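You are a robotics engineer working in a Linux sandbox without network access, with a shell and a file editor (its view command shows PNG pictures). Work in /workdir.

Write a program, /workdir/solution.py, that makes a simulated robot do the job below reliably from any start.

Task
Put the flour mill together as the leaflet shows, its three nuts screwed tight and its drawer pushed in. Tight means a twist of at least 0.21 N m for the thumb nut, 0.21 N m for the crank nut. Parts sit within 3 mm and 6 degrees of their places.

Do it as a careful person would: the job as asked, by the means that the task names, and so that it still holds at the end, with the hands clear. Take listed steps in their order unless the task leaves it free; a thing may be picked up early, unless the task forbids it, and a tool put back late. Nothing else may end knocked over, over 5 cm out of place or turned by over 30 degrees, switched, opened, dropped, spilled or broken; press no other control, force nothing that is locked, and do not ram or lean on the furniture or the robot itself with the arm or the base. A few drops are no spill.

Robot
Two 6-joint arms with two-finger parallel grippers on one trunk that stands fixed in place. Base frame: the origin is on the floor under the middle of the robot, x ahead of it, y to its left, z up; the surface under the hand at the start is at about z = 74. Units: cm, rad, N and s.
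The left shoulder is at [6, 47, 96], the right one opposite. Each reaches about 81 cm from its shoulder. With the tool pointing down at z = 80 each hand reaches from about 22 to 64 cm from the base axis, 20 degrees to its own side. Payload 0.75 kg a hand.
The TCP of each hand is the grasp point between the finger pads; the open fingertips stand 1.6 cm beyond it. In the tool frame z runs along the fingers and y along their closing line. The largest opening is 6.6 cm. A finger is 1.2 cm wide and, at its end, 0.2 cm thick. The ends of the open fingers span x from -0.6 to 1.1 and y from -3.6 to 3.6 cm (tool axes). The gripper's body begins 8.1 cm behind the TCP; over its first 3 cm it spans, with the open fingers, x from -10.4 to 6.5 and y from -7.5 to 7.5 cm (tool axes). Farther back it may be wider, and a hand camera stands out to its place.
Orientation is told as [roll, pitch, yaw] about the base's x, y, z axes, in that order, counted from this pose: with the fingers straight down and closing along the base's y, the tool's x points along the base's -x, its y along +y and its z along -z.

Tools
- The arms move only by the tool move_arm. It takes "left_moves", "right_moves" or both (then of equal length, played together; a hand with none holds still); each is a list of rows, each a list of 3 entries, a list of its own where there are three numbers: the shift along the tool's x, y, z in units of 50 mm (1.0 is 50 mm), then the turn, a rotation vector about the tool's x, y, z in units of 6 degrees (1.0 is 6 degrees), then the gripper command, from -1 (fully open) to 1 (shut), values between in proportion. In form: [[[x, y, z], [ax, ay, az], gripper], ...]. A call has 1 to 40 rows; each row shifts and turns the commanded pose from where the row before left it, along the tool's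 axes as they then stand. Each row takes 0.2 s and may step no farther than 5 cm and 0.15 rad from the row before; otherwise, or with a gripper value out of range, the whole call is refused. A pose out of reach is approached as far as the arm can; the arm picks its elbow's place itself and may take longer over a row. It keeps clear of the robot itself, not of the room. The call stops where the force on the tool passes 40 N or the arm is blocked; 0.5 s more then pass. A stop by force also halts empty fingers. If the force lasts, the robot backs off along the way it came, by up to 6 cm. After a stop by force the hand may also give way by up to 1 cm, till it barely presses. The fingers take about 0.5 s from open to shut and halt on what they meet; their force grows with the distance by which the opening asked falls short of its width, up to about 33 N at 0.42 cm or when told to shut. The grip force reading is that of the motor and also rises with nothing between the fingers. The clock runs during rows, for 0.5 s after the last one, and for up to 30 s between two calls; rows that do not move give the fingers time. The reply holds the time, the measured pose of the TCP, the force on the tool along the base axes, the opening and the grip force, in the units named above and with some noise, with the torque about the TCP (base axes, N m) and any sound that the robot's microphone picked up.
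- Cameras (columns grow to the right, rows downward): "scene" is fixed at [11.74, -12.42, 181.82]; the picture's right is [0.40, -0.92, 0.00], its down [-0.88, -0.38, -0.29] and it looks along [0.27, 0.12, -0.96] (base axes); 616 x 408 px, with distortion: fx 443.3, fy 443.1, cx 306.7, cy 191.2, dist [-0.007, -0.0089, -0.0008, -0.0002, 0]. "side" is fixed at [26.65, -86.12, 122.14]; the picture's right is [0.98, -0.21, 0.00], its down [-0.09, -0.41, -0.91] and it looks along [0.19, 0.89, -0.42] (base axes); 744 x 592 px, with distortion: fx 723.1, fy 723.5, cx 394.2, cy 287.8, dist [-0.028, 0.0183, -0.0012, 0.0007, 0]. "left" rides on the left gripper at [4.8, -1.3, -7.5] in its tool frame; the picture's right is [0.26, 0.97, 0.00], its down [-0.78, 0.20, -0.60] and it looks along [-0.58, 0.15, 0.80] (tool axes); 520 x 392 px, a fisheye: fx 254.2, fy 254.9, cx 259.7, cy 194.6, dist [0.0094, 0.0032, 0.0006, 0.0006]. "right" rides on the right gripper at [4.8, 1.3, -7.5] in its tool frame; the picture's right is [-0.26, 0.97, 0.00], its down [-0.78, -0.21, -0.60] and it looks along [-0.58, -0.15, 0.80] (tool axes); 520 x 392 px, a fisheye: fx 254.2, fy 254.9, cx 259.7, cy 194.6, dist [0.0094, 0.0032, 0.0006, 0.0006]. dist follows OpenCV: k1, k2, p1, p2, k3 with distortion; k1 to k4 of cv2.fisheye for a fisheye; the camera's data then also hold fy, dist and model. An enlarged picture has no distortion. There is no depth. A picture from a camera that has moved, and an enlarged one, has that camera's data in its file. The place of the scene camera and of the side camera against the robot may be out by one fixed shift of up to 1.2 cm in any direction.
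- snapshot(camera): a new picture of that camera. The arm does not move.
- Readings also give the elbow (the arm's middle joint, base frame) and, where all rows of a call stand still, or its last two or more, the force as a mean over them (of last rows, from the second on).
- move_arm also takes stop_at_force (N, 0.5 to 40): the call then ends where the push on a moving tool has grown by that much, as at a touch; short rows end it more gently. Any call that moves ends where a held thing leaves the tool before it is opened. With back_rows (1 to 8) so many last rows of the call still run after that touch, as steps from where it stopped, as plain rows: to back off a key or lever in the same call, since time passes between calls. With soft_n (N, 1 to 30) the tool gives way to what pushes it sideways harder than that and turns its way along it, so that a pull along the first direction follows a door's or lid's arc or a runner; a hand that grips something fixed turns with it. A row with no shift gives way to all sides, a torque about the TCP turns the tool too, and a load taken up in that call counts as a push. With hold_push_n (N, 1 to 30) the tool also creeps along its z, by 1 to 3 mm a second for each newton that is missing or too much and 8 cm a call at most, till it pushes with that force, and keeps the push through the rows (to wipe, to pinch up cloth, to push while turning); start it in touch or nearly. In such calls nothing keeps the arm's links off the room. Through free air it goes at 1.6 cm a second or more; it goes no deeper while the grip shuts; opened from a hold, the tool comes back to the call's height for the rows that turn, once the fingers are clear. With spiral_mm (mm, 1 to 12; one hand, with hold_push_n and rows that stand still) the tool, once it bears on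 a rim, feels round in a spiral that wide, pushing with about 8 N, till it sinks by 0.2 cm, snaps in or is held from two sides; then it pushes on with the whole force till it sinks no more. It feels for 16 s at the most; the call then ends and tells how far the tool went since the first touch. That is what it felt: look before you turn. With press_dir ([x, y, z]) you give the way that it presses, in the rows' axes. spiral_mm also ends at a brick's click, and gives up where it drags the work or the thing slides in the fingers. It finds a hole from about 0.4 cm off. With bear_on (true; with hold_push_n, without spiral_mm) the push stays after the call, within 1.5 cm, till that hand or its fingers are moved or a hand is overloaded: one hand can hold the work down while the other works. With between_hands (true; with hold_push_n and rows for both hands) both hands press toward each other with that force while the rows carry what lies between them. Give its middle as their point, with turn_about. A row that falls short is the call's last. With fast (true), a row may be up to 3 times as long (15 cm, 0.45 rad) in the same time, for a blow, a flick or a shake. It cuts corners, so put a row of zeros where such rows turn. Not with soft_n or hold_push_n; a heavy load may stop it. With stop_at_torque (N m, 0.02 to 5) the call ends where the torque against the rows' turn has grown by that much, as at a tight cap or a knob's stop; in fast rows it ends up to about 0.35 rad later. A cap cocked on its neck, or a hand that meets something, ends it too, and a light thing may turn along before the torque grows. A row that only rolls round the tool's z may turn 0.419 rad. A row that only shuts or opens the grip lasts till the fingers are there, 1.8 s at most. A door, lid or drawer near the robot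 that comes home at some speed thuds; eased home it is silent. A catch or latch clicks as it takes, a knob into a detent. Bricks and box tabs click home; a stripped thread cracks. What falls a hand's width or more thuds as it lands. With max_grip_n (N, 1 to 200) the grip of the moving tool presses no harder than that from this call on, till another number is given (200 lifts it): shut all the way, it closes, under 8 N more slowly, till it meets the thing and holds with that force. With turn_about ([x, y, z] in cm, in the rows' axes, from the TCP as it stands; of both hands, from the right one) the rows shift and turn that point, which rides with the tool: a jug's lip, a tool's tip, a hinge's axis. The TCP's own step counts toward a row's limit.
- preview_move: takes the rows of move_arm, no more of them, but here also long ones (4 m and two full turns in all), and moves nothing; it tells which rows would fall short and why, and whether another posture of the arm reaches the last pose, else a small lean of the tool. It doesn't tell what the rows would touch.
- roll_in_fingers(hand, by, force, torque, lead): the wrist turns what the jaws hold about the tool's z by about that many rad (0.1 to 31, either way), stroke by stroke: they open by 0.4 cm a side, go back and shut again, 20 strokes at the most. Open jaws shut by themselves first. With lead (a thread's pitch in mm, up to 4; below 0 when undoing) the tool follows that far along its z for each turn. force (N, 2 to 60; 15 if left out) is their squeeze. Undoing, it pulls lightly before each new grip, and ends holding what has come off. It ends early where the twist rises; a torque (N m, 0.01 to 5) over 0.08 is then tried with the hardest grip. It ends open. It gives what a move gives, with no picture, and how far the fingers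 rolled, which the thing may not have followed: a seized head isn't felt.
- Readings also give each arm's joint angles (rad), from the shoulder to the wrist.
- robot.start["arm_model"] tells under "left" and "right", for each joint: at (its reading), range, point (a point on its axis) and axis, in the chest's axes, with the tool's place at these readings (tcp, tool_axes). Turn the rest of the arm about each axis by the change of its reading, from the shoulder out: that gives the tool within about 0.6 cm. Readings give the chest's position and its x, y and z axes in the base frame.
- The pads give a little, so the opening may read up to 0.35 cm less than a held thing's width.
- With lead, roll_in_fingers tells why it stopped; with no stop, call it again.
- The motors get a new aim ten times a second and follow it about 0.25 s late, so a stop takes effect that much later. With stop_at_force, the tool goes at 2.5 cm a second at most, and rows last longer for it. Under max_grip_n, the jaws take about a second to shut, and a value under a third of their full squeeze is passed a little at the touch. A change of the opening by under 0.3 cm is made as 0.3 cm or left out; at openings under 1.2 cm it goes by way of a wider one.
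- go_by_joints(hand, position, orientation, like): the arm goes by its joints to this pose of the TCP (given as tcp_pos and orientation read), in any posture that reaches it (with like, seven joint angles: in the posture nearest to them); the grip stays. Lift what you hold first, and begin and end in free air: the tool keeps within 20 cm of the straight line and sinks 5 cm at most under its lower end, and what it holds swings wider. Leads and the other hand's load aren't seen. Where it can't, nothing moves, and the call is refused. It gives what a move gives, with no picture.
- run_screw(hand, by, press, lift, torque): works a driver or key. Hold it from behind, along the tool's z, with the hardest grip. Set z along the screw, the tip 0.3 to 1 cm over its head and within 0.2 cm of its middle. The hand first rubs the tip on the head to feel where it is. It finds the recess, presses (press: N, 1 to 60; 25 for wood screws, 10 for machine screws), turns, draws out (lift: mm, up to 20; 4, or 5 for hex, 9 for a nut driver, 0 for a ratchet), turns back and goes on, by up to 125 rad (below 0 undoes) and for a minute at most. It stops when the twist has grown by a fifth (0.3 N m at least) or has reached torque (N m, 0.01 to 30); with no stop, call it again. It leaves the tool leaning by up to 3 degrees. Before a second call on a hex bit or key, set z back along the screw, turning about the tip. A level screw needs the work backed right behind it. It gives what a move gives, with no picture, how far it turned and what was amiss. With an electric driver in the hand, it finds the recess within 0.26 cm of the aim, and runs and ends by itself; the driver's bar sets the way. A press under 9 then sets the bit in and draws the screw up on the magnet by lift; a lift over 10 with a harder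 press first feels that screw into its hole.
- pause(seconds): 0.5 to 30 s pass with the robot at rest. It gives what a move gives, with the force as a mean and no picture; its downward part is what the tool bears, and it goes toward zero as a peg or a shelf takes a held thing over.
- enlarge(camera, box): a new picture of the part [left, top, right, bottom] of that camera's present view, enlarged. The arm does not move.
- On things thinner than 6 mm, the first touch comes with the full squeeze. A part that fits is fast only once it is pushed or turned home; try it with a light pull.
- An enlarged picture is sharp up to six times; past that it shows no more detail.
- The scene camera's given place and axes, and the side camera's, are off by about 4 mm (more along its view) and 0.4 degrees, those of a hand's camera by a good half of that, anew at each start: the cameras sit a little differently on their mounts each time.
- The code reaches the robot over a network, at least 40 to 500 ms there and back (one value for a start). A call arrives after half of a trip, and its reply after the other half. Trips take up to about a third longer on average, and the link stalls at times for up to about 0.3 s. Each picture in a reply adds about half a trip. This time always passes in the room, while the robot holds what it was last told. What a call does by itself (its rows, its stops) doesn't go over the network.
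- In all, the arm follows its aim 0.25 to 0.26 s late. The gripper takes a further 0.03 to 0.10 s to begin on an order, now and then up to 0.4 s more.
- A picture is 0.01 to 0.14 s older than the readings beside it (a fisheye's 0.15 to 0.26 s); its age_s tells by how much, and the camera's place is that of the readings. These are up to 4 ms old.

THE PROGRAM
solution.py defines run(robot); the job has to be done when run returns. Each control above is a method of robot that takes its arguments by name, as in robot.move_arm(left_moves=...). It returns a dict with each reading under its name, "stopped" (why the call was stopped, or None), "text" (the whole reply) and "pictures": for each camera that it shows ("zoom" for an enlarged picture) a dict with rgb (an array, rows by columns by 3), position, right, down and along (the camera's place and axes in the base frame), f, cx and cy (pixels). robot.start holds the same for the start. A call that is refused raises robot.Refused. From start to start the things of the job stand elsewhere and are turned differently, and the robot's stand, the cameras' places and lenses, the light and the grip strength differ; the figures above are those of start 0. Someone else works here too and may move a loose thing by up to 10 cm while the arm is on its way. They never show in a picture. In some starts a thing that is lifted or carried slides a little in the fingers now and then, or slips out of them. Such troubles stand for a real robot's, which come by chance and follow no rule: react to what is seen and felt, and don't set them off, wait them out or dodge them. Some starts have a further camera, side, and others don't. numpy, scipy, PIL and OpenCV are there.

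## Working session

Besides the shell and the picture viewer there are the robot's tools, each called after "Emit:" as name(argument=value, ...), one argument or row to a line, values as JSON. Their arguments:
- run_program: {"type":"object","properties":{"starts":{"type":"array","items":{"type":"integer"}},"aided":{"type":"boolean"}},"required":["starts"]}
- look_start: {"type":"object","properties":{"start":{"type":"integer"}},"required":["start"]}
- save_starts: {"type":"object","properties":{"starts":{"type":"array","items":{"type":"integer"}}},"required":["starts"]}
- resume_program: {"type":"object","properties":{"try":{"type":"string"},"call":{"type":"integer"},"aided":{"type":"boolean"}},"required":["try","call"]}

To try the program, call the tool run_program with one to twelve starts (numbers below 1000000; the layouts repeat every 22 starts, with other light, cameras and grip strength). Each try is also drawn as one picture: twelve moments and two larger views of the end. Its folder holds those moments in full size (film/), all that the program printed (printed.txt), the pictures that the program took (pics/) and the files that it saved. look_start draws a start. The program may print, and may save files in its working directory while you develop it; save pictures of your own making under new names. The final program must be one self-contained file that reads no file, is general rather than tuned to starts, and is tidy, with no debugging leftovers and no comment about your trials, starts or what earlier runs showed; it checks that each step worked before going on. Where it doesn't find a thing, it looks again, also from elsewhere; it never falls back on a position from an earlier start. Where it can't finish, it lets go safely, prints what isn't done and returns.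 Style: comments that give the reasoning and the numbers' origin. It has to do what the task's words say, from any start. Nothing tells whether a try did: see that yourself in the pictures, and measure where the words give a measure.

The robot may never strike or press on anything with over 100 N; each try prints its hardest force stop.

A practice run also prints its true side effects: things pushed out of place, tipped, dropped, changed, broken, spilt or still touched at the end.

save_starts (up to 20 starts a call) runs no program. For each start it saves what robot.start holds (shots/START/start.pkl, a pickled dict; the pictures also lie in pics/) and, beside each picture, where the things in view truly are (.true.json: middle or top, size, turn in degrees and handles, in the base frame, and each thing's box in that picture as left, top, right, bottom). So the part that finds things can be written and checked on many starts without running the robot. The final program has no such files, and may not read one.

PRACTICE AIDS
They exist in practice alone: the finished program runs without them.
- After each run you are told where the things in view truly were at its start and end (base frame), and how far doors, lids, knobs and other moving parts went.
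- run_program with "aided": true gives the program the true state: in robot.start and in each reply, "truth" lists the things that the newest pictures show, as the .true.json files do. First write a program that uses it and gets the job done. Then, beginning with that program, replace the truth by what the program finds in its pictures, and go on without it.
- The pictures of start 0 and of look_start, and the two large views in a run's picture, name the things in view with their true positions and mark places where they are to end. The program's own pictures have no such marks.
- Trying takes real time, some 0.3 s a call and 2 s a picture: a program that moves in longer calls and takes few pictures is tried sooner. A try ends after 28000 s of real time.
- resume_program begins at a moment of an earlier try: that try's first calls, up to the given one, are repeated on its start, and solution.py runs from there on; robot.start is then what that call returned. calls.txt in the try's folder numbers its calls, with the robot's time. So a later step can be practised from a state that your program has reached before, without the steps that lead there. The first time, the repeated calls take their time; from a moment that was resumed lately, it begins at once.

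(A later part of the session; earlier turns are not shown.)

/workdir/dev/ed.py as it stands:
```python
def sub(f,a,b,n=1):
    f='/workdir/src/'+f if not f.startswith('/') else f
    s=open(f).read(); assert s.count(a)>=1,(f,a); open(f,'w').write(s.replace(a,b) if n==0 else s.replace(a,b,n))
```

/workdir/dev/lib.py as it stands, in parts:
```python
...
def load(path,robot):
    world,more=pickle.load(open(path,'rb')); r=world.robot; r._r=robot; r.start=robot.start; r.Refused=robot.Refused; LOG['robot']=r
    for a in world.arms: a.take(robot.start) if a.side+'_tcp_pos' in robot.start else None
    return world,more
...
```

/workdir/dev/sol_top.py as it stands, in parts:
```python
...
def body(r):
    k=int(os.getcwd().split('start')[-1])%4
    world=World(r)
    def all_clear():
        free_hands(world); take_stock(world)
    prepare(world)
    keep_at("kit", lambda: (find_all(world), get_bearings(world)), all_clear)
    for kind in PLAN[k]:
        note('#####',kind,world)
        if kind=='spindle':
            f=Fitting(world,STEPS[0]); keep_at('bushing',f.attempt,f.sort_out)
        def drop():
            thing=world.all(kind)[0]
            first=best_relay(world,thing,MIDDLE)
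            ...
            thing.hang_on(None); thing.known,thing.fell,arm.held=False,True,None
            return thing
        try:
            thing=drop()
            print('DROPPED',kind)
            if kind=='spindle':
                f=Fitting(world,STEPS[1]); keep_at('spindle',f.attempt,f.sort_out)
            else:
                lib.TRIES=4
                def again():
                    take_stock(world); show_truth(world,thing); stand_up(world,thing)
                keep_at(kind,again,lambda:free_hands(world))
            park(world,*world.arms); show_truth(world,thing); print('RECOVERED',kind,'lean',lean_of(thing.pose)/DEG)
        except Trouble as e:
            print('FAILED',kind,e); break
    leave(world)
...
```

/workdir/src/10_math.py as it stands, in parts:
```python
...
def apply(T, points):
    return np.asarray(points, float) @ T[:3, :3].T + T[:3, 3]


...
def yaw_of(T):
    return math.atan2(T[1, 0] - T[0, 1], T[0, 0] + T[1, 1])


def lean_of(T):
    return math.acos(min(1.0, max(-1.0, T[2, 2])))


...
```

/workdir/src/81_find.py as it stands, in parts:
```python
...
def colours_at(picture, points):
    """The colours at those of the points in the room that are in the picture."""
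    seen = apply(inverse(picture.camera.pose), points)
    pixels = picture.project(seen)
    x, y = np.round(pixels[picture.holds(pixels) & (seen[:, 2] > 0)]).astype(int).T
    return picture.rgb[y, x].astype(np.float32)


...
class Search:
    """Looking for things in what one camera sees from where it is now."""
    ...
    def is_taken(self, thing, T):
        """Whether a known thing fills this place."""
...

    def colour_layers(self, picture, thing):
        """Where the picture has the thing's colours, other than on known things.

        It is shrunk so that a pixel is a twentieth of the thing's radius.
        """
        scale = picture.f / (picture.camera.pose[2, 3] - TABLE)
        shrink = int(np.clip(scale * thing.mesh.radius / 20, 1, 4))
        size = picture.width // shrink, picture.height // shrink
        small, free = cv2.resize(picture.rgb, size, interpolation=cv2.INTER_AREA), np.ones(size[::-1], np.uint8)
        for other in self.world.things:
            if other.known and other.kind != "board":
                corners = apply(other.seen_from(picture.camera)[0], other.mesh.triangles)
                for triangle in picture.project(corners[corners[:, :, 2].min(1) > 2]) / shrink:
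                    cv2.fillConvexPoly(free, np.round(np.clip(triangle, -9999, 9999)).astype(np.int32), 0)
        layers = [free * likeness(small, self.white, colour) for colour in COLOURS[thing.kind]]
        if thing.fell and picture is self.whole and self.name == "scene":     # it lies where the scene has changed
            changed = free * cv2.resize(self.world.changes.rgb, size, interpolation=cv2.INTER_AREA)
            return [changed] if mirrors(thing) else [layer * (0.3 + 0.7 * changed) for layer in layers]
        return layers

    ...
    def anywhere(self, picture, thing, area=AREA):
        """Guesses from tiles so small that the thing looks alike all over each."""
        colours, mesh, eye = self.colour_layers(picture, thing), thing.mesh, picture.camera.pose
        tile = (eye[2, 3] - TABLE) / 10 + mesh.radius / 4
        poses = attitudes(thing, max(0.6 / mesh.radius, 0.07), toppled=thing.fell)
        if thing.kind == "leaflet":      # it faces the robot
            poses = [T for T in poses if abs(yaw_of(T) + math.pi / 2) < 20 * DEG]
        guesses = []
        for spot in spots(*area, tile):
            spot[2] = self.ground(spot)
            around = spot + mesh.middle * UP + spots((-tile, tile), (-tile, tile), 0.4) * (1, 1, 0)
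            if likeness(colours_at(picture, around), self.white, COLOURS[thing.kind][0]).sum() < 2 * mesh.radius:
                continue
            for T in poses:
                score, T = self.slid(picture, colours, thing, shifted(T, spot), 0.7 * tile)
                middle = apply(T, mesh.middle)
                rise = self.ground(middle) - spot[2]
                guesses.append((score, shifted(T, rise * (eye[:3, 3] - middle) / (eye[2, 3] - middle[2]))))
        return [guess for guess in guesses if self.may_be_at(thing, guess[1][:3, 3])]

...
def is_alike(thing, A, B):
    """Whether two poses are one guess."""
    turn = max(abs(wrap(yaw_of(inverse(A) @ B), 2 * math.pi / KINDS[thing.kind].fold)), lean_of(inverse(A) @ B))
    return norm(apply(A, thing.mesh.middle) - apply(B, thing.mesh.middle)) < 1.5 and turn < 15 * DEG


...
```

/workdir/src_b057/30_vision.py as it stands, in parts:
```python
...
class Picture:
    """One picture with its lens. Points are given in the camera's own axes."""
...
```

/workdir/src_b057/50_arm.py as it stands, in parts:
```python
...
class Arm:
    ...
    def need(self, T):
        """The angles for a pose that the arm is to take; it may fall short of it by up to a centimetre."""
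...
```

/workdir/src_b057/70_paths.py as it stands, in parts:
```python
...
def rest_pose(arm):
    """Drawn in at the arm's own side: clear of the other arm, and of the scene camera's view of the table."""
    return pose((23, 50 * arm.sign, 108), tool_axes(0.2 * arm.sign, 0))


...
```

```bash
cd /workdir && export OMP_NUM_THREADS=1 && cd dev && python3 - <<'E'
from ed import sub
F='81_find.py'
sub(F,'''    def colour_layers(self, picture, thing):
        """Where the picture has the thing's colours, other than on known things.
''','''    def colour_layers(self, picture, thing, moved=False):
        """Where the picture has the thing's colours, other than on known things; if it has `moved`, where it has changed.
''')
sub(F,'''        if thing.fell and picture is self.whole and self.name == "scene":     # it lies where the scene has changed
''','''        if moved and picture is self.whole and self.name == "scene":
''')
sub(F,'''        colours, mesh, eye = self.colour_layers(picture, thing), thing.mesh, picture.camera.pose
''','''        colours, mesh, eye = self.colour_layers(picture, thing, thing.fell), thing.mesh, picture.camera.pose
''')
E
cd .. && echo "World.first_view=None; World.changes=None" >> dev/lib.py && cat > /tmp/t11.py <<'E'
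import sys; sys.path.insert(0,'/workdir/dev')
import lib
from lib import *
from PIL import Image
def data(p):
    j=json.load(open(p)); j['rgb']=np.array(Image.open(p[:-5]+'.png').convert('RGB')); return j
for d,st,kind,first,now,truth in (('132','0109_spacer','spacer','020','171',(35.9,-7.3)),('135','0052_spindle','spindle','019','148',(37.3,5.9)),('133','0052_bushing','bushing','019','137',(27.9,0.2)),('132','0050_thumb_nut','thumb nut','020','104',(36.1,5.6))):
    d='runs/057_start'+d
    w,_=pickle.load(open(f'{d}/state/{st}.pkl','rb'))
    for a in w.arms: a.q=a.need(rest_pose(a)); a._pose=None
    def P(n):
        p=Picture(data(f'{d}/pics/{n}_scene.json')); p.camera=w.cameras['scene']; return p
    f=sorted(glob.glob(d+'/pics/*_scene.json'))[1][-14:-11]
    w.first_view=P(f); pic=P(now); w.shoot=lambda n:pic
    th=w.all(kind)[0]; th.known=False; th.fell=True
    t0=time.process_time(); s=Search(w,'scene'); g=sorted(s.anywhere(pic,th),key=lambda g:-g[0]); out=[]
    for sc,T in g:
        if not any(is_alike(th,T,o) for o in out) and not s.is_taken(th,T):
            out.append(T); print(kind,'%.3f'%sc,apply(T,th.mesh.middle),round(yaw_of(T)/DEG),round(lean_of(T)/DEG),'chg %.2f'%colours_at(w.changes,apply(T,th.cloud)).mean(),truth)
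            if len(out)>7: break
    print('%.0fs'%(time.process_time()-t0))
E
python3 /tmp/t11.py
```

```text
spacer 0.177 [35.09 -6.33 74.8 ] 8 90 chg 0.87 (35.9, -7.3)
spacer 0.164 [37.08 -8.7  74.8 ] -176 90 chg 0.79 (35.9, -7.3)
spacer 0.158 [35.06 -9.49 74.8 ] -176 90 chg 0.68 (35.9, -7.3)
spacer 0.156 [37.08 -4.52 74.8 ] 15 90 chg 0.72 (35.9, -7.3)
spacer 0.154 [36.99 -6.74 74.8 ] -168 90 chg 0.95 (35.9, -7.3)
spacer 0.151 [35.6  -7.15 74.8 ] 23 90 chg 0.89 (35.9, -7.3)
spacer 0.139 [56.45 37.31 76.8 ] 0 90 chg 0.42 (35.9, -7.3)
spacer 0.138 [56.04 31.32 76.8 ] -176 90 chg 0.39 (35.9, -7.3)
6s
spindle 0.235 [37.82  5.37 74.73] 0 93 chg 0.99 (37.3, 5.9)
spindle 0.225 [52.24 32.62 83.75] 27 0 chg 0.96 (37.3, 5.9)
spindle 0.210 [52.24 32.62 83.75] 9 0 chg 0.96 (37.3, 5.9)
spindle 0.203 [52.03 32.54 83.75] 66 0 chg 0.87 (37.3, 5.9)
spindle 0.202 [38.88 12.11 81.75] 49 0 chg 0.74 (37.3, 5.9)
spindle 0.192 [37.7   4.61 74.73] -178 93 chg 0.97 (37.3, 5.9)
spindle 0.187 [37.48 -0.57 81.75] 62 0 chg 0.81 (37.3, 5.9)
spindle 0.183 [38.84 11.58 81.75] 18 0 chg 0.81 (37.3, 5.9)
8s
bushing 0.372 [27.57  0.03 74.95] 0 0 chg 0.83 (27.9, 0.2)
bushing 0.318 [27.76 -0.1  74.95] 0 180 chg 0.91 (27.9, 0.2)
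bushing 0.222 [27.77 -0.1  75.12] 44 63 chg 0.91 (27.9, 0.2)
bushing 0.210 [27.77 -0.1  75.12] 66 63 chg 0.86 (27.9, 0.2)
bushing 0.209 [27.81  0.11 75.12] 175 63 chg 0.92 (27.9, 0.2)
bushing 0.205 [27.77 -0.1  75.12] 22 63 chg 0.90 (27.9, 0.2)
bushing 0.205 [28.03 -0.02 75.3 ] -75 90 chg 0.96 (27.9, 0.2)
bushing 0.204 [27.69  0.15 75.12] -163 63 chg 0.91 (27.9, 0.2)
3s
thumb nut 0.331 [36.64  5.66 74.75] 0 180 chg 1.00 (36.1, 5.6)
thumb nut 0.212 [36.68  5.65 75.4 ] -51 90 chg 1.00 (36.1, 5.6)
thumb nut 0.205 [37.04  5.49 74.75] 0 0 chg 1.00 (36.1, 5.6)
thumb nut 0.194 [36.37  5.8  75.4 ] 110 90 chg 1.00 (36.1, 5.6)
thumb nut 0.194 [36.37  5.8  75.4 ] 88 90 chg 1.00 (36.1, 5.6)
thumb nut 0.185 [36.61  5.88 75.4 ] 155 90 chg 1.00 (36.1, 5.6)
thumb nut 0.177 [36.44  5.57 75.4 ] -73 90 chg 1.00 (36.1, 5.6)
thumb nut 0.172 [36.89  4.97 75.4 ] -161 90 chg 1.00 (36.1, 5.6)
3s
```

```bash
cd /workdir && export OMP_NUM_THREADS=1 && cd dev && python3 - <<'E'
from ed import sub
F='81_find.py'
sub(F,'''            poses = [T for T in poses if abs(yaw_of(T) + math.pi / 2) < 20 * DEG]
''','''            poses = [T for T in poses if abs(yaw_of(T) + math.pi / 2) < 20 * DEG]
        elif thing.kind == "spindle" and thing.fell:
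            poses = list(filter(is_toppled, poses))
''')
E
cd .. && sed -i "s/^PLAN=.*/PLAN={0:['spacer','burr'],1:['bushing','bridge'],2:['crank','spacer'],3:['spindle']}/; s/lib.TRIES=4/lib.TRIES=3/; s/^    prepare(world)/    prepare(world); lib.TRIES=4/" dev/sol_top.py && cp dev/sol_top.py solution.py && python3 /tmp/t11.py | grep spindle
```

```text
spindle 0.235 [37.82  5.37 74.73] 0 93 chg 0.99 (37.3, 5.9)
spindle 0.192 [37.7   4.61 74.73] -178 93 chg 0.97 (37.3, 5.9)
spindle 0.176 [38.35  8.81 74.73] 0 93 chg 0.81 (37.3, 5.9)
spindle 0.132 [38.6   6.78 74.73] -165 93 chg 0.63 (37.3, 5.9)
spindle 0.127 [38.35  8.81 74.73] -178 93 chg 0.68 (37.3, 5.9)
spindle 0.125 [37.61  7.17 74.73] 173 93 chg 0.78 (37.3, 5.9)
spindle 0.117 [38.23  6.35 74.73] 18 93 chg 0.63 (37.3, 5.9)
spindle 0.109 [37.6  -0.35 74.73] -174 93 chg 0.66 (37.3, 5.9)
```

Emit:
run_program(
  starts=[132,133,134,135],
  aided=true,
)

```text
start 132: the program ran to its end; ended at 243 s after 155 calls; force stops 2, the hardest at 40 N; side effects: none; picture: runs/058_start132/film.png
truly, at the start (base frame, cm): flour mill base middle [46.5, -2.0, 83.5], turned -92.0 degrees; flour drawer middle [38.0, -36.5, 76.2], turned 87.0 degrees; bushing middle [46.3, 39.1, 76.9], turned -93.0 degrees; bushing middle [46.0, 33.1, 76.9], turned -93.0 degrees; spindle middle [52.5, 22.8, 82.1], turned -93.0 degrees; cone burr middle [45.1, 25.7, 77.6], turned -93.0 degrees; burr housing middle [29.4, -10.7, 76.3], turned -30.0 degrees; hopper middle [39.7, -24.7, 76.6], turned -153.0 degrees; spacer middle [53.8, 38.8, 80.4], turned -93.0 degrees; spacer middle [53.5, 32.8, 80.4], turned -93.0 degrees; bridge bar middle [38.5, 33.5, 77.2], turned -93.0 degrees; crank middle [48.8, -26.3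, 76.9], turned 87.0 degrees; thumb nut middle [34.8, 11.6, 74.7], turned 65.0 degrees; thumb nut middle [30.4, 1.7, 74.7], turned -32.0 degrees; crank nut middle [38.4, 21.5, 77.3], turned 87.0 degrees; mill parts board middle [45.9, 30.1, 76.0], turned -93.0 degrees
truly, at the end (base frame, cm): flour mill base middle [46.5, -2.0, 83.5], turned -92.0 degrees; flour drawer middle [38.0, -36.5, 76.2], turned 87.0 degrees; bushing middle [46.3, 39.1, 76.9], turned -93.0 degrees; bushing middle [46.0, 33.1, 76.9], turned -93.0 degrees; spindle middle [52.5, 22.8, 82.1], turned -93.0 degrees; cone burr middle [45.1, 25.7, 77.6], turned -93.0 degrees; burr housing middle [29.4, -10.7, 76.3], turned -30.0 degrees; hopper middle [39.7, -24.7, 76.6], turned -153.0 degrees; spacer middle [53.8, 38.8, 80.4], turned -93.0 degrees; spacer middle [36.8, -2.0, 74.8], turned -4.0 degrees; bridge bar middle [38.5, 33.5, 77.2], turned -93.0 degrees; crank middle [48.8, -26.3, 76.9], turned 87.0 degrees; thumb nut middle [34.8, 11.6, 74.7], turned 65.0 degrees; thumb nut middle [30.4, 1.7, 74.7], turned -32.0 degrees; crank nut middle [38.4, 21.5, 77.3], turned 87.0 degrees; pusher middle [36.1, -63.8, 79.6], turned -90.0 degrees
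      route 2.0 True False 23 
calls 155 clock 243.1 cpu 67

start 133: the program ran to its end; ended at 283 s after 217 calls; force stops 0; side effects: none; picture: runs/058_start133/film.png
truly, at the start (base frame, cm): flour mill base middle [47.1, 3.9, 83.5], turned -89.0 degrees; flour drawer middle [44.0, -38.8, 76.2], turned -135.0 degrees; bushing middle [42.9, 41.7, 76.9], turned -100.0 degrees; bushing middle [41.8, 35.8, 76.9], turned -100.0 degrees; spindle middle [47.0, 24.8, 82.1], turned -100.0 degrees; cone burr middle [40.0, 28.5, 77.6], turned -100.0 degrees; burr housing middle [31.1, -22.8, 76.3], turned -43.0 degrees; hopper middle [31.6, -8.6, 76.6], turned 73.0 degrees; spacer middle [50.2, 40.4, 80.4], turned -100.0 degrees; spacer middle [49.2, 34.5, 80.4], turned -100.0 degrees; bridge bar middle [34.4, 37.2, 77.2], turned -100.0 degrees; crank middle [44.9, -22.5, 76.9], turned 71.0 degrees; thumb nut middle [50.8, -11.6, 74.7], turned 104.0 degrees; thumb nut middle [31.7, 4.8, 74.7], turned 103.0 degrees; crank nut middle [32.8, 25.2, 77.3], turned 80.0 degrees; mill parts board middle [41.3, 32.9, 76.0], turned -100.0 degrees
truly, at the end (base frame, cm): flour mill base middle [47.1, 3.9, 83.5], turned -89.0 degrees; flour drawer middle [44.0, -38.8, 76.2], turned -135.0 degrees; bushing middle [42.9, 41.7, 76.9], turned -100.0 degrees; bushing middle [27.9, -0.3, 75.0], turned 86.0 degrees; spindle middle [47.0, 24.8, 82.1], turned -100.0 degrees; cone burr middle [40.0, 28.5, 77.6], turned -100.0 degrees; burr housing middle [31.1, -22.8, 76.3], turned -43.0 degrees; hopper middle [31.6, -8.6, 76.6], turned 73.0 degrees; spacer middle [50.2, 40.4, 80.4], turned -100.0 degrees; spacer middle [49.2, 34.5, 80.4], turned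 -100.0 degrees; bridge bar middle [37.5, 14.9, 75.6], turned 93.0 degrees; crank middle [44.9, -22.5, 76.9], turned 71.0 degrees; thumb nut middle [50.8, -11.6, 74.7], turned 104.0 degrees; thumb nut middle [31.7, 4.8, 74.7], turned 103.0 degrees; crank nut middle [32.8, 25.3, 77.3], turned 80.0 degrees; pusher middle [36.1, -58.8, 79.6], turned -90.0 degrees
RECOVERED bridge lean 5.457786035883464
calls 217 clock 268.4 cpu 78

start 134: the program ran to its end; ended at 251 s after 163 calls; force stops 0; side effects: none; picture: runs/058_start134/film.png
truly, at the start (base frame, cm): flour mill base middle [45.9, -8.0, 83.5], turned -90.0 degrees; flour drawer middle [32.9, -53.2, 76.2], turned -14.0 degrees; bushing middle [53.5, 30.0, 76.9], turned -92.0 degrees; bushing middle [53.3, 24.0, 76.9], turned -92.0 degrees; spindle middle [59.9, 13.7, 82.1], turned -92.0 degrees; cone burr middle [52.5, 16.5, 77.6], turned -92.0 degrees; burr housing middle [45.3, -50.8, 76.3], turned -67.0 degrees; hopper middle [41.8, -33.0, 76.6], turned 43.0 degrees; spacer middle [61.0, 29.7, 80.4], turned -92.0 degrees; spacer middle [60.8, 23.7, 80.4], turned -92.0 degrees; bridge bar middle [45.8, 24.3, 77.2], turned -92.0 degrees; crank middle [32.0, -14.7, 76.9], turned -1.0 degrees; thumb nut middle [33.9, -8.2, 74.7], turned -130.0 degrees; thumb nut middle [60.8, 3.4, 74.7], turned -34.0 degrees; crank nut middle [45.8, 12.3, 77.3], turned 88.0 degrees; flour mill leaflet middle [64.9, -27.0, 87.3], turned -90.0 degrees
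truly, at the end (base frame, cm): flour mill base middle [45.9, -8.0, 83.5], turned -90.0 degrees; flour drawer middle [32.9, -53.2, 76.2], turned -14.0 degrees; bushing middle [53.5, 30.0, 76.9], turned -92.0 degrees; bushing middle [53.3, 24.0, 76.9], turned -92.0 degrees; spindle middle [59.9, 13.7, 82.1], turned -92.0 degrees; cone burr middle [52.5, 16.5, 77.6], turned -92.0 degrees; burr housing middle [45.3, -50.8, 76.3], turned -67.0 degrees; hopper middle [41.8, -33.0, 76.6], turned 43.0 degrees; spacer middle [61.0, 29.7, 80.4], turned -92.0 degrees; spacer middle [43.6, 5.5, 78.4], turned -118.0 degrees; bridge bar middle [45.8, 24.3, 77.2], turned -92.0 degrees; crank middle [34.3, -0.3, 76.9], turned -134.0 degrees; thumb nut middle [33.9, -8.2, 74.7], turned -130.0 degrees; thumb nut middle [60.8, 3.4, 74.7], turned -34.0 degrees; crank nut middle [45.8, 12.3, 77.3], turned 88.0 degrees; pusher middle [36.1, -68.8, 79.6], turned -90.0 degrees
      route 2.0 True False 13 
calls 163 clock 251.2 cpu 98

start 135: the program ran to its end; ended at 1179 s after 742 calls; force stops 0; side effects: none; picture: runs/058_start135/film.png
truly, at the start (base frame, cm): flour mill base middle [46.1, 8.0, 83.5], turned -90.0 degrees; flour drawer middle [33.8, -29.2, 76.2], turned 43.0 degrees; bushing middle [45.1, 49.3, 76.9], turned -89.0 degrees; bushing middle [45.2, 43.3, 76.9], turned -89.0 degrees; spindle middle [52.5, 33.5, 82.1], turned -89.0 degrees; cone burr middle [44.9, 35.8, 77.6], turned -89.0 degrees; burr housing middle [30.2, -12.7, 76.3], turned 111.0 degrees; hopper middle [44.6, -12.4, 76.6], turned -64.0 degrees; spacer middle [52.6, 49.5, 80.4], turned -89.0 degrees; spacer middle [52.7, 43.5, 80.4], turned -89.0 degrees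; bridge bar middle [37.7, 43.2, 77.2], turned -89.0 degrees; crank middle [49.1, -27.1, 76.9], turned 113.0 degrees; thumb nut middle [27.8, 7.3, 74.7], turned -85.0 degrees; thumb nut middle [34.7, 1.7, 74.7], turned 141.0 degrees; crank nut middle [38.5, 31.2, 77.3], turned 91.0 degrees; mill parts board middle [45.3, 40.3, 76.0], turned -89.0 degrees
truly, at the end (base frame, cm): flour mill base middle [46.1, 8.0, 83.5], turned -90.0 degrees; flour drawer middle [33.8, -29.2, 76.2], turned 43.0 degrees; bushing middle [46.1, 8.0, 80.7], turned 1.0 degrees; bushing middle [45.2, 43.3, 76.9], turned -89.0 degrees; spindle middle [33.5, -3.0, 81.7], turned 65.0 degrees; cone burr middle [44.9, 35.8, 77.6], turned -89.0 degrees; burr housing middle [30.2, -12.7, 76.3], turned 111.0 degrees; hopper middle [44.6, -12.4, 76.6], turned -64.0 degrees; spacer middle [52.6, 49.5, 80.4], turned -89.0 degrees; spacer middle [52.7, 43.5, 80.4], turned -89.0 degrees; bridge bar middle [37.7, 43.2, 77.2], turned -89.0 degrees; crank middle [49.1, -27.1, 76.9], turned 113.0 degrees; thumb nut middle [27.8, 7.3, 74.7], turned -85.0 degrees; thumb nut middle [34.7, 1.7, 74.7], turned 141.0 degrees; crank nut middle [38.5, 31.2, 77.3], turned 91.0 degrees; pusher middle [36.1, -53.8, 79.6], turned -90.0 degrees
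      route 2.0 True False 15 
calls 742 clock 1179.0 cpu 1013
```

```bash
cd /workdir; for k in 132 133 134; do echo "=== $k"; grep -v '^   fit\|route\|  sink\|  over\|saved' runs/058_start$k/log.txt | awk '/#####/{p=1} p' | awk '!/guess/ || $(NF-4)>0.45' | cut -c1-170 | head -60; done; echo == 135;  grep -v '^   fit\|route\|  sink\|  over\|saved' runs/058_start135/log.txt | awk '/#####/{p=1} p' | awk '!/guess/ || $(NF-4)>0.55' | cut -c1-170 | head -70
```

```text
=== 132
##### spacer clock 89.0 cpu 43
  take spacer left (0,42 toll 0.0) -0.72 0 0
DROPPED spacer
    guess spacer [37.61  3.12 74.8 ] -176 90 score 0.219 merit 0.63 colour 1.00 n 238
    guess spacer [37.41  1.14 74.8 ] -176 90 score 0.180 merit 0.56 colour 1.00 n 207
    guess spacer [39.15 -4.09 74.8 ] 23 90 score 0.151 merit 0.51 colour 1.00 n 207
    guess spacer [37.27  3.23 74.66] -176 87 score 0.221 merit 0.70 colour 1.00 n 210
    guess spacer [39.53  4.27 74.8 ] 177 90 score 0.189 merit 0.49 colour 0.99 n 205
  closer spacer [37.41  3.21 74.4 ] -176 88
   truth spacer [37.1, -2.2, 74.8] yaw -4.0 tilt 90 | belief [37.09 -1.17 74.59] yaw -175.9 tilt 87.6
  aside spacer [40. 12.] 0 0
  take spacer right (0,60 toll 1.7) -6.29 90 15
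!! the right arm was stopped: stopped in row 1 (right hand): the force on the tool passed its limit at 40 N (the readings are from after the stop); the commanded pose is 
      truth: spacer [36.8, -2.0, 74.8] yaw -4.0 tilt 90
spacer: the right arm was stopped: stopped in row 1 (right hand): the force on the tool passed its limit at 40 N (the readings are from after the stop); the commanded pos
   truth spacer [36.8, -2.0, 74.8] yaw -4.0 tilt 90 | belief [37.22 -1.23 74.63] yaw -80.9 tilt 87.6
  aside spacer [28. 15.] 0 0
  take spacer right (0,60 toll 1.7) -6.19 0 120
!! the right arm was stopped: stopped in row 1 (right hand): the force on the tool passed its limit at 40 N (the readings are from after the stop); the commanded pose is 
spacer: the right arm was stopped: stopped in row 1 (right hand): the force on the tool passed its limit at 40 N (the readings are from after the stop); the commanded pos
   truth spacer [36.8, -2.0, 74.8] yaw -4.0 tilt 90 | belief [36.96 -1.05 74.71] yaw -78.2 tilt 87.8
  aside spacer [38.36 -3.57] 90 90
  take spacer right (0,90 up toll 1.7) -3.54 0 90
!! the spacer is not where it was call 154 clock 236.1
FAILED spacer the spacer is not where it was
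calls 155 clock 243.1 cpu 67
=== 133
##### bushing clock 68.4 cpu 29
  take bushing left (0,35 toll 0.0) -0.76 150 240
DROPPED bushing
    guess bushing [27.59  0.22 74.69] 66 63 score 0.212 merit 0.79 colour 0.54 n 346
  closer bushing [27.56  0.32 74.78] 65 64
   truth bushing [26.7, 0.8, 75.1] yaw 63.0 tilt 64 | belief [26.83  0.75 75.19] yaw 65.1 tilt 63.9
  aside bushing [33.92 -0.85] 0 63
  take bushing left (0,70 up toll 1.0) -2.05 90 75
  aside bushing [28.  0.] 0 0
  take bushing left (0,42 toll 0.1) -1.55 15 225
   truth bushing [27.9, -0.3, 75.0] yaw 86.0 tilt 0 | belief [28.02 -0.28 74.95] yaw -135.7 tilt 0.0
RECOVERED bushing lean 0.004775767025297041
      truth: bushing [27.9, -0.3, 75.0] yaw 86.0 tilt 0
##### bridge clock 232.3 cpu 67
  take bridge left (0,35 toll 0.0) -2.05 180 180
DROPPED bridge
    guess bridge [37.67 13.91 74.  ] 98 0 score 0.195 merit 0.84 colour 0.40 n 388
    guess bridge [37.81 11.82 74.  ] 84 0 score 0.154 merit 0.53 colour 0.42 n 560
   truth bridge [37.5, 14.9, 75.6] yaw 93.0 tilt 9 | belief [37.51 14.98 74.55] yaw 94.2 tilt 5.5
   truth bridge [37.5, 14.9, 75.6] yaw 93.0 tilt 9 | belief [37.51 14.98 74.55] yaw 94.2 tilt 5.5
RECOVERED bridge lean 5.457786035883464
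calls 217 clock 268.4 cpu 78
=== 134
##### crank clock 84.2 cpu 35
  take crank right (180,22 toll 0.3) -1.39 0 0
DROPPED crank
    guess crank [36.78  3.18 74.  ] -137 0 score 0.229 merit 0.65 colour 0.61 n 463
   truth crank [34.3, -0.3, 76.9] yaw -134.0 tilt 0 | belief [33.28 -0.03 76.93] yaw -133.8 tilt 0.3
   truth crank [34.3, -0.3, 76.9] yaw -134.0 tilt 0 | belief [33.28 -0.03 76.93] yaw -133.8 tilt 0.3
RECOVERED crank lean 0.2740036355184702
      truth: crank [34.3, -0.3, 76.9] yaw -134.0 tilt 0
##### spacer clock 126.9 cpu 77
  take spacer left (0,42 toll 0.0) -0.6 0 240
DROPPED spacer
  closer spacer [ 30.38 -64.38  74.98] -174 86
   truth spacer [43.6, 5.5, 78.4] yaw -118.0 tilt 0 | belief [ 30.32 -68.77  75.26] yaw -173.6 tilt 86.2
!! no hand can get at the spacer call 160 clock 229.4
      truth: spacer [43.6, 5.5, 78.4] yaw -118.0 tilt 0
spacer: no hand can get at the spacer; trying again
   truth spacer [43.6, 5.5, 78.4] yaw -118.0 tilt 0 | belief [ 30.32 -68.77  75.26] yaw -173.6 tilt 86.2
!! no hand can get at the spacer call 161 clock 229.4
spacer: no hand can get at the spacer; trying again
   truth spacer [43.6, 5.5, 78.4] yaw -118.0 tilt 0 | belief [ 30.32 -68.77  75.26] yaw -173.6 tilt 86.2
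!! no hand can get at the spacer call 162 clock 229.4
FAILED spacer no hand can get at the spacer
calls 163 clock 251.2 cpu 98
== 135
##### spindle clock 68.4 cpu 30
  take bushing left (0,35 toll 0.0) -1.02 0 90
  gate 1.05
      wiggle [-0.09  0.04  0.7 ] [-0.46  0.71  0.56]
   seat [ 0.02 -0.04  0.09] [-0.14  0.28  0.13]
   check lower bushing 0.07 0.05 0.06 0.2 90
  take spindle left (0,42 toll 0.0) -0.64 180 180
DROPPED spindle
    guess spindle [ 49.73 -43.39  75.11] -63 93 score 0.145 merit 0.57 colour 0.16 n 135
!! the spindle is not seen where it seemed to be call 267 clock 401.4
      truth: bushing [46.1, 8.0, 80.7] yaw 1.0 tilt 0
      truth: spindle [33.5, -3.0, 81.7] yaw 65.0 tilt 0
spindle: the spindle is not seen where it seemed to be; trying again
    guess spindle [ 63.91 -38.11  75.11] 111 93 score 0.169 merit 0.64 colour 0.16 n 58
    guess spindle [ 65.33 -36.93  75.11] 115 93 score 0.163 merit 0.66 colour 0.16 n 48
    guess spindle [ 57.44 -12.31  75.11] 168 93 score 0.145 merit 0.77 colour 0.16 n 67
!! the spindle is not seen where it seemed to be call 425 clock 636.2
spindle: the spindle is not seen where it seemed to be; trying again
    guess spindle [ 64.58 -37.62  75.11] 115 93 score 0.156 merit 0.65 colour 0.16 n 57
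    guess spindle [ 57.43 -12.32  75.11] 168 93 score 0.143 merit 0.75 colour 0.16 n 68
!! the spindle is not seen where it seemed to be call 583 clock 901.0
spindle: the spindle is not seen where it seemed to be; trying again
    guess spindle [ 64.63 -38.55  75.11] 111 93 score 0.157 merit 0.62 colour 0.16 n 49
    guess spindle [ 50.48 -28.66  75.11] -19 93 score 0.155 merit 0.60 colour 0.16 n 74
!! the spindle is not seen where it seemed to be call 741 clock 1170.9
FAILED spindle the spindle is not seen where it seemed to be
calls 742 clock 1179.0 cpu 1013
```

```bash
cd /workdir && grep -n "" runs/058_start132/calls.txt | sed -n '104,122p' | cut -c1-260; grep -v 'route\|saved' runs/058_start132/log.txt | awk '/take spacer right/{p=1} p' | head -14 | cut -c1-200; echo; grep -v '^   fit\|route\|  sink\|  over\|saved' runs/058_start134/log.txt | awk '/DROPPED spacer/{p=1} p' | cut -c1-120 | head -50; sed -n 60,184p src/75_parts.py
```

```text
104:104 165.5 s move_arm
105:105 166.7 s pause
106:106 166.9 s snapshot
107:107 167.3 s snapshot
108:108 167.7 s enlarge
109:109 168.2 s enlarge
110:110 168.6 s enlarge
111:111 168.9 s enlarge
112:112 169.3 s enlarge
113:113 169.7 s enlarge
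114:114 170.1 s snapshot
115:115 178.5 s move_arm
116:116 179.8 s move_arm
117:117 185.3 s move_arm
118:118 186.5 s pause
119:119 187.7 s pause
120:120 187.9 s snapshot
121:121 188.5 s enlarge
122:122 190.3 s move_arm
  take spacer right (0,60 toll 1.7) -6.29 90 15
   fit 120 base      ri f 254 sup 0.70 odd 2.1 n  400 d [-0.9 -4.6  1.7  0.2  0.3  0.3] 0.07s
   fit 120 housing   ri f 254 sup 0.66 odd 1.6 n  135 d [ 0.   0.5  0.9  0.3  0.1 -0. ] 0.02s
   fit 120 hopper    ri f 254 sup 0.51 odd 1.1 n   96 d [ 0.2  0.1 -0.6  0.2  0.  -0. ] 0.02s
   fit 120 spacer    ri f 254 sup 0.48 odd 6.4 n  164 d [ 3.6  1.6  0.5  0.3 -1.2  3.9] 0.02s
   fit 120 spacer    ri f 254 sup 0.56 odd 1.8 n  166 d [ 1.2  1.7  0.1 -0.4 -0.2  3.8] 0.02s
   fit 120 thumb nut ri f 254 sup 0.63 odd 2.3 n  184 d [-0.3  0.2  0.8  0.1  0.2 -0. ] 0.01s
   fit 121 spacer    ri f 527 sup 0.31 odd 2.4 n  198 d [-0.6 -0.3 -0.1 -0.2  0.3 -1. ] 0.06s
   fit 121 spacer    ri f 527 sup 0.37 odd 0.6 n  197 d [ 0.2  1.5  0.2  0.4 -0.  -0.2] 0.04s
   fit 124 spacer    ri f 494 sup 0.34 odd 3.7 n  197 d [ 0.4 -1.9  0.3 -0.4 -0.3 -0.2] 0.07s
   fit 124 spacer    ri f 494 sup 0.60 odd 3.2 n  201 d [-3.4 -3.7 -0.3 -0.5  0.6  0.7] 0.07s
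!! the right arm was stopped: stopped in row 1 (right hand): the force on the tool passed its limit at 40 N (the readings are from after the stop); the commanded pose is now the measured one call 131 
      truth: spacer [36.8, -2.0, 74.8] yaw -4.0 tilt 90
spacer: the right arm was stopped: stopped in row 1 (right hand): the force on the tool passed its limit at 40 N (the readings are from after the stop); the commanded pose is now the measured one; try

DROPPED spacer
    guess spacer [59.97 24.46 76.02] -92 0 score 0.044 merit 0.13 colour 0.50 n 155
    guess spacer [34.74  3.1  74.8 ] 138 90 score 0.219 merit 0.30 colour 1.00 n 178
    guess spacer [ 37.81 -64.41  74.8 ] -83 90 score 0.206 merit 0.44 colour 0.16 n 171
    guess spacer [ 27.52 -69.53  74.8 ] 0 90 score 0.200 merit 0.35 colour 0.81 n 117
    guess spacer [ 28.36 -61.11  74.8 ] -176 90 score 0.181 merit 0.33 colour 0.75 n 137
    guess spacer [ 27.87 -61.92  74.8 ] -76 90 score 0.171 merit 0.34 colour 0.69 n 87
    guess spacer [ 27.04 -69.51  74.8 ] -1 85 score 0.109 merit 0.20 colour 0.28 n 218
    guess spacer [ 35.06 -64.41  74.8 ] 108 90 score 0.109 merit 0.19 colour 0.48 n 181
    guess spacer [ 26.11 -65.77  74.8 ] -76 90 score 0.097 merit 0.18 colour 0.48 n 192
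    guess spacer [ 25.12 -63.71  74.8 ] -168 90 score 0.087 merit 0.21 colour 0.43 n 200
    guess spacer [ 24.92 -68.74  74.8 ] -68 90 score 0.082 merit 0.18 colour 0.78 n 203
    guess spacer [ 33.03 -64.77  74.8 ] 108 90 score 0.082 merit 0.18 colour 0.40 n 194
    guess spacer [ 30.66 -66.63  74.  ] 0 0 score 0.080 merit 0.22 colour 0.53 n 164
    guess spacer [ 30.7  -64.91  74.8 ] -176 90 score 0.079 merit 0.36 colour 0.75 n 211
    guess spacer [ 30.7 -67.6  74.8] 100 90 score 0.078 merit 0.23 colour 0.63 n 202
    guess spacer [ 30.54 -62.24  74.8 ] -176 90 score 0.075 merit 0.32 colour 0.79 n 202
    guess spacer [ 25.03 -60.24  74.8 ] -168 90 score 0.074 merit 0.34 colour 0.16 n 207
    guess spacer [ 25.4  -69.03  74.8 ] 8 90 score 0.072 merit 0.32 colour 0.16 n 224
  closer spacer [ 30.38 -64.38  74.98] -174 86
   truth spacer [43.6, 5.5, 78.4] yaw -118.0 tilt 0 | belief [ 30.32 -68.77  75.26] yaw -173.6 tilt 86.2
!! no hand can get at the spacer call 160 clock 229.4
      truth: spacer [43.6, 5.5, 78.4] yaw -118.0 tilt 0
spacer: no hand can get at the spacer; trying again
   truth spacer [43.6, 5.5, 78.4] yaw -118.0 tilt 0 | belief [ 30.32 -68.77  75.26] yaw -173.6 tilt 86.2
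!! no hand can get at the spacer call 161 clock 229.4
spacer: no hand can get at the spacer; trying again
   truth spacer [43.6, 5.5, 78.4] yaw -118.0 tilt 0 | belief [ 30.32 -68.77  75.26] yaw -173.6 tilt 86.2
!! no hand can get at the spacer call 162 clock 229.4
FAILED spacer no hand can get at the spacer
calls 163 clock 251.2 cpu 98
    "bridge": Kind(bridge_mesh, 2, pinches((0, 0, 0.1), 3.0, (35, 25, 42, 15, 47), (0,))),
    # Held by its knob, the crank would pivot unless the fingers close about along its arm.
    "crank": Kind(crank_mesh, 1, pinches((2.3, 0, 1.0), 1.3, (30, 36, 22, 42, 12, 0), (0, 180)),
                  grabs((CRANK_ARM, 0, 4.6), 2.6, (60, 90, 120, 240, 270, 300))),
    "thumb nut": Kind(thumb_nut_mesh, ROUND, pinches((0.05, 0, 0.42), 2.7, (35, 42, 25, 15), (0,)),
                      grabs((0, 0, 0.72), 2.7)),
    "crank nut": Kind(crank_nut_mesh, 8, pinches((0.05, 0.02, 1.3), 2.9, (35, 42, 25, 15), (22.5,)),
                      grabs((0, 0, 1.6), 2.9, (0, 22.5))),
    "drawer": Kind(drawer_mesh, 1, pinches((0, -0.6, 2.9), 5.8, (35, 30, 25, 42, 12, 0), (90, 270)),
                   grabs((0, 0.5, 2.4), 5.8, (90, 270))
                   + [hold for x in (-1.5, 1.5) for hold in grabs((x, -3.425, 3.8), 0.77, (0, 180))]),
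}
HOVER = 6.0      # from this far back along the fingers the hand's camera has a part in the middle of its view


def is_toppled(T):
    return lean_of(T) > 12 * DEG


def turns(fold):
    return [k * 2 * math.pi / fold for k in range(fold)]


@functools.lru_cache(None)
def toppled_poses(kind):
    """How a part can lie other than on its foot: on those faces of its hull that are under its centre."""
    mesh, fold = KINDS[kind].mesh(), KINDS[kind].fold
    faces, centre = ConvexHull(mesh.triangles.reshape(-1, 3)).equations, mesh.cloud(0.2).mean(0)
    heights, found = -faces @ (*centre, 1), []
    for k in np.argsort(heights):
        down, lean = faces[k, :3], math.acos(np.clip(-faces[k, 2], -1, 1))
        steady = (faces @ (*centre + heights[k] * down, 1)).max() < 0.01 and heights[k] < heights.min() + 3.5
        on_foot = lean < 20 * DEG or lean > 160 * DEG and kind in ("spacer", "bridge")     # these have two
        # A part that is round, or nearly so, lies alike on all sides.
        alike = np.array([turn_z(turn) @ down for turn in turns(fold if fold < 4 else 72)])
        if steady and not on_foot and all((alike @ -T[2, :3]).max() < math.cos(12 * DEG) for T in found):
            R = rot(lean * unit(np.cross(down, -UP) + (1e-9, 0, 0)))
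            found.append(pose(-R @ mesh.middle * (1, 1, 0) - faces[k, 3] * UP, R))
    return found


def attitudes(thing, step, upright=True, toppled=False):
    """The poses of a thing that rests with its middle over the origin, about `step` rad apart."""
    fold = 2 if thing.kind == "base" else KINDS[thing.kind].fold      # from above the base's ends look alike
    rests = [pose(-thing.mesh.middle * (1, 1, 0))] * upright + (toppled_poses(thing.kind) if toppled else [])
    found = []
    for T in rests:
        period = 2 * math.pi if abs(T[2, 2]) < 0.99 else 0.1 * step if fold == ROUND else 2 * math.pi / fold - 0.01
        found += [flat(0, 0, 0, yaw) @ T for yaw in np.arange(0, period, step)]
    return found


def backed(T, by):
    return T @ pose((0, 0, -by))


def posture(arm, poses):
    """The angles for these poses and their comfort, 0 at best; None if one is out of reach."""
    if max(norm(backed(T, LINKS[2])[:3, 3] - arm.shoulder) for T in poses) > LINKS[:2].sum() + 2:
        return None
    path = []
    for T in poses:
        path.append(arm.angles_for(T))
        if path[-1] is None:
            return None
    q = np.array(path)
    elbow = q[:, 2].min()     # at 0.4 rad it has 1.2 cm of reach to spare
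    return -(3 * max(0.0, 0.7 - elbow) + 10 * max(0.0, 0.4 - elbow) + 3 * max(0.0, 0.7 - q[:, 4].min())
             + 0.2 * np.abs(q[:, 3]).max() ** 2 + 0.05 * np.abs(q[:, 5]).max() ** 2), path


def ease(space, poses, gap, found=None):
    """How well the hand fares in these poses: 0 at best, None where it cannot be."""
    found = found or posture(space.arm, poses)
    if not found:
        return None
    room = 2.0
    for T, q in zip(poses, found[1]):
        room = min(room, space.hand_room(T, q, gap, most=2.0, low=1.0))
        if room < 0.45:
            return None
    return found[0] - (2.0 - room) ** 2 / 2


def clear_of(mesh, holds):
    """Those of the holds at which the open hand is clear of the rest of the part."""
    own = cKDTree(mesh.cloud(0.3))
    palm = np.concatenate([palm_mesh(side).cloud(0.8) for side in (1.3, -1.3)])
    return [hold for hold in holds
            if all(own.query(apply(hold.hand, cloud), distance_upper_bound=1)[0].min() > room
                   for cloud, room in ((finger_cloud(hold.opening), 0.25), (palm, 0.6)))]


@functools.lru_cache(None)
def holds_of(kind, makeshift=False):
    if makeshift:
        return holds_of(kind) + clear_of(KINDS[kind].mesh(), KINDS[kind].makeshifts)
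    return clear_of(KINDS[kind].mesh(), KINDS[kind].holds)


def options(space, thing, T, holds, clear, fold=None):
    """For each hold, the best ease of it where the part has the pose T, and the part's turn for that.

    The hand has to come from above, along its fingers, and to carry the part along the shift `clear`.
    """
    turned = [(turn, spun(T, turn)) for turn in turns(fold or KINDS[thing.kind].fold)]
    floor = apply(T, thing.cloud)[:, 2].min() + 0.12 if is_toppled(T) else -np.inf
    found = {}
    for hold in holds:
        ways = []
        for turn, part in turned:
            hand = part @ hold.hand
            if hand[2, 2] < -0.45 and apply(part, hold.tips)[:, 2].min() > floor:
                poses = [shifted(hand, clear), hand, backed(hand, HOVER), backed(hand, HOVER / 2), shifted(hand, clear / 2)]
                angles = posture(space.arm, poses)
                strain = overload(angles[1][0], thing) if angles else np.inf
                if strain < 0.8:
                    ways.append(((angles[0] - 3 * strain, angles[1]), poses, turn))
        for angles, poses, turn in sorted(ways, key=lambda way: -way[0][0]):
            if hold in found and found[hold][0] >= angles[0] - hold.toll:     # the rest cannot be better
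                break
            worth = ease(space, poses, hold.opening, angles)
            if worth is not None and space.hand_room(poses[1], angles[1][1], hold.width, low=1.0) > 0.45:     # also when shut
                found[hold] = max(found.get(hold, (-np.inf,)), (worth - hold.toll, turn))
    return found
```

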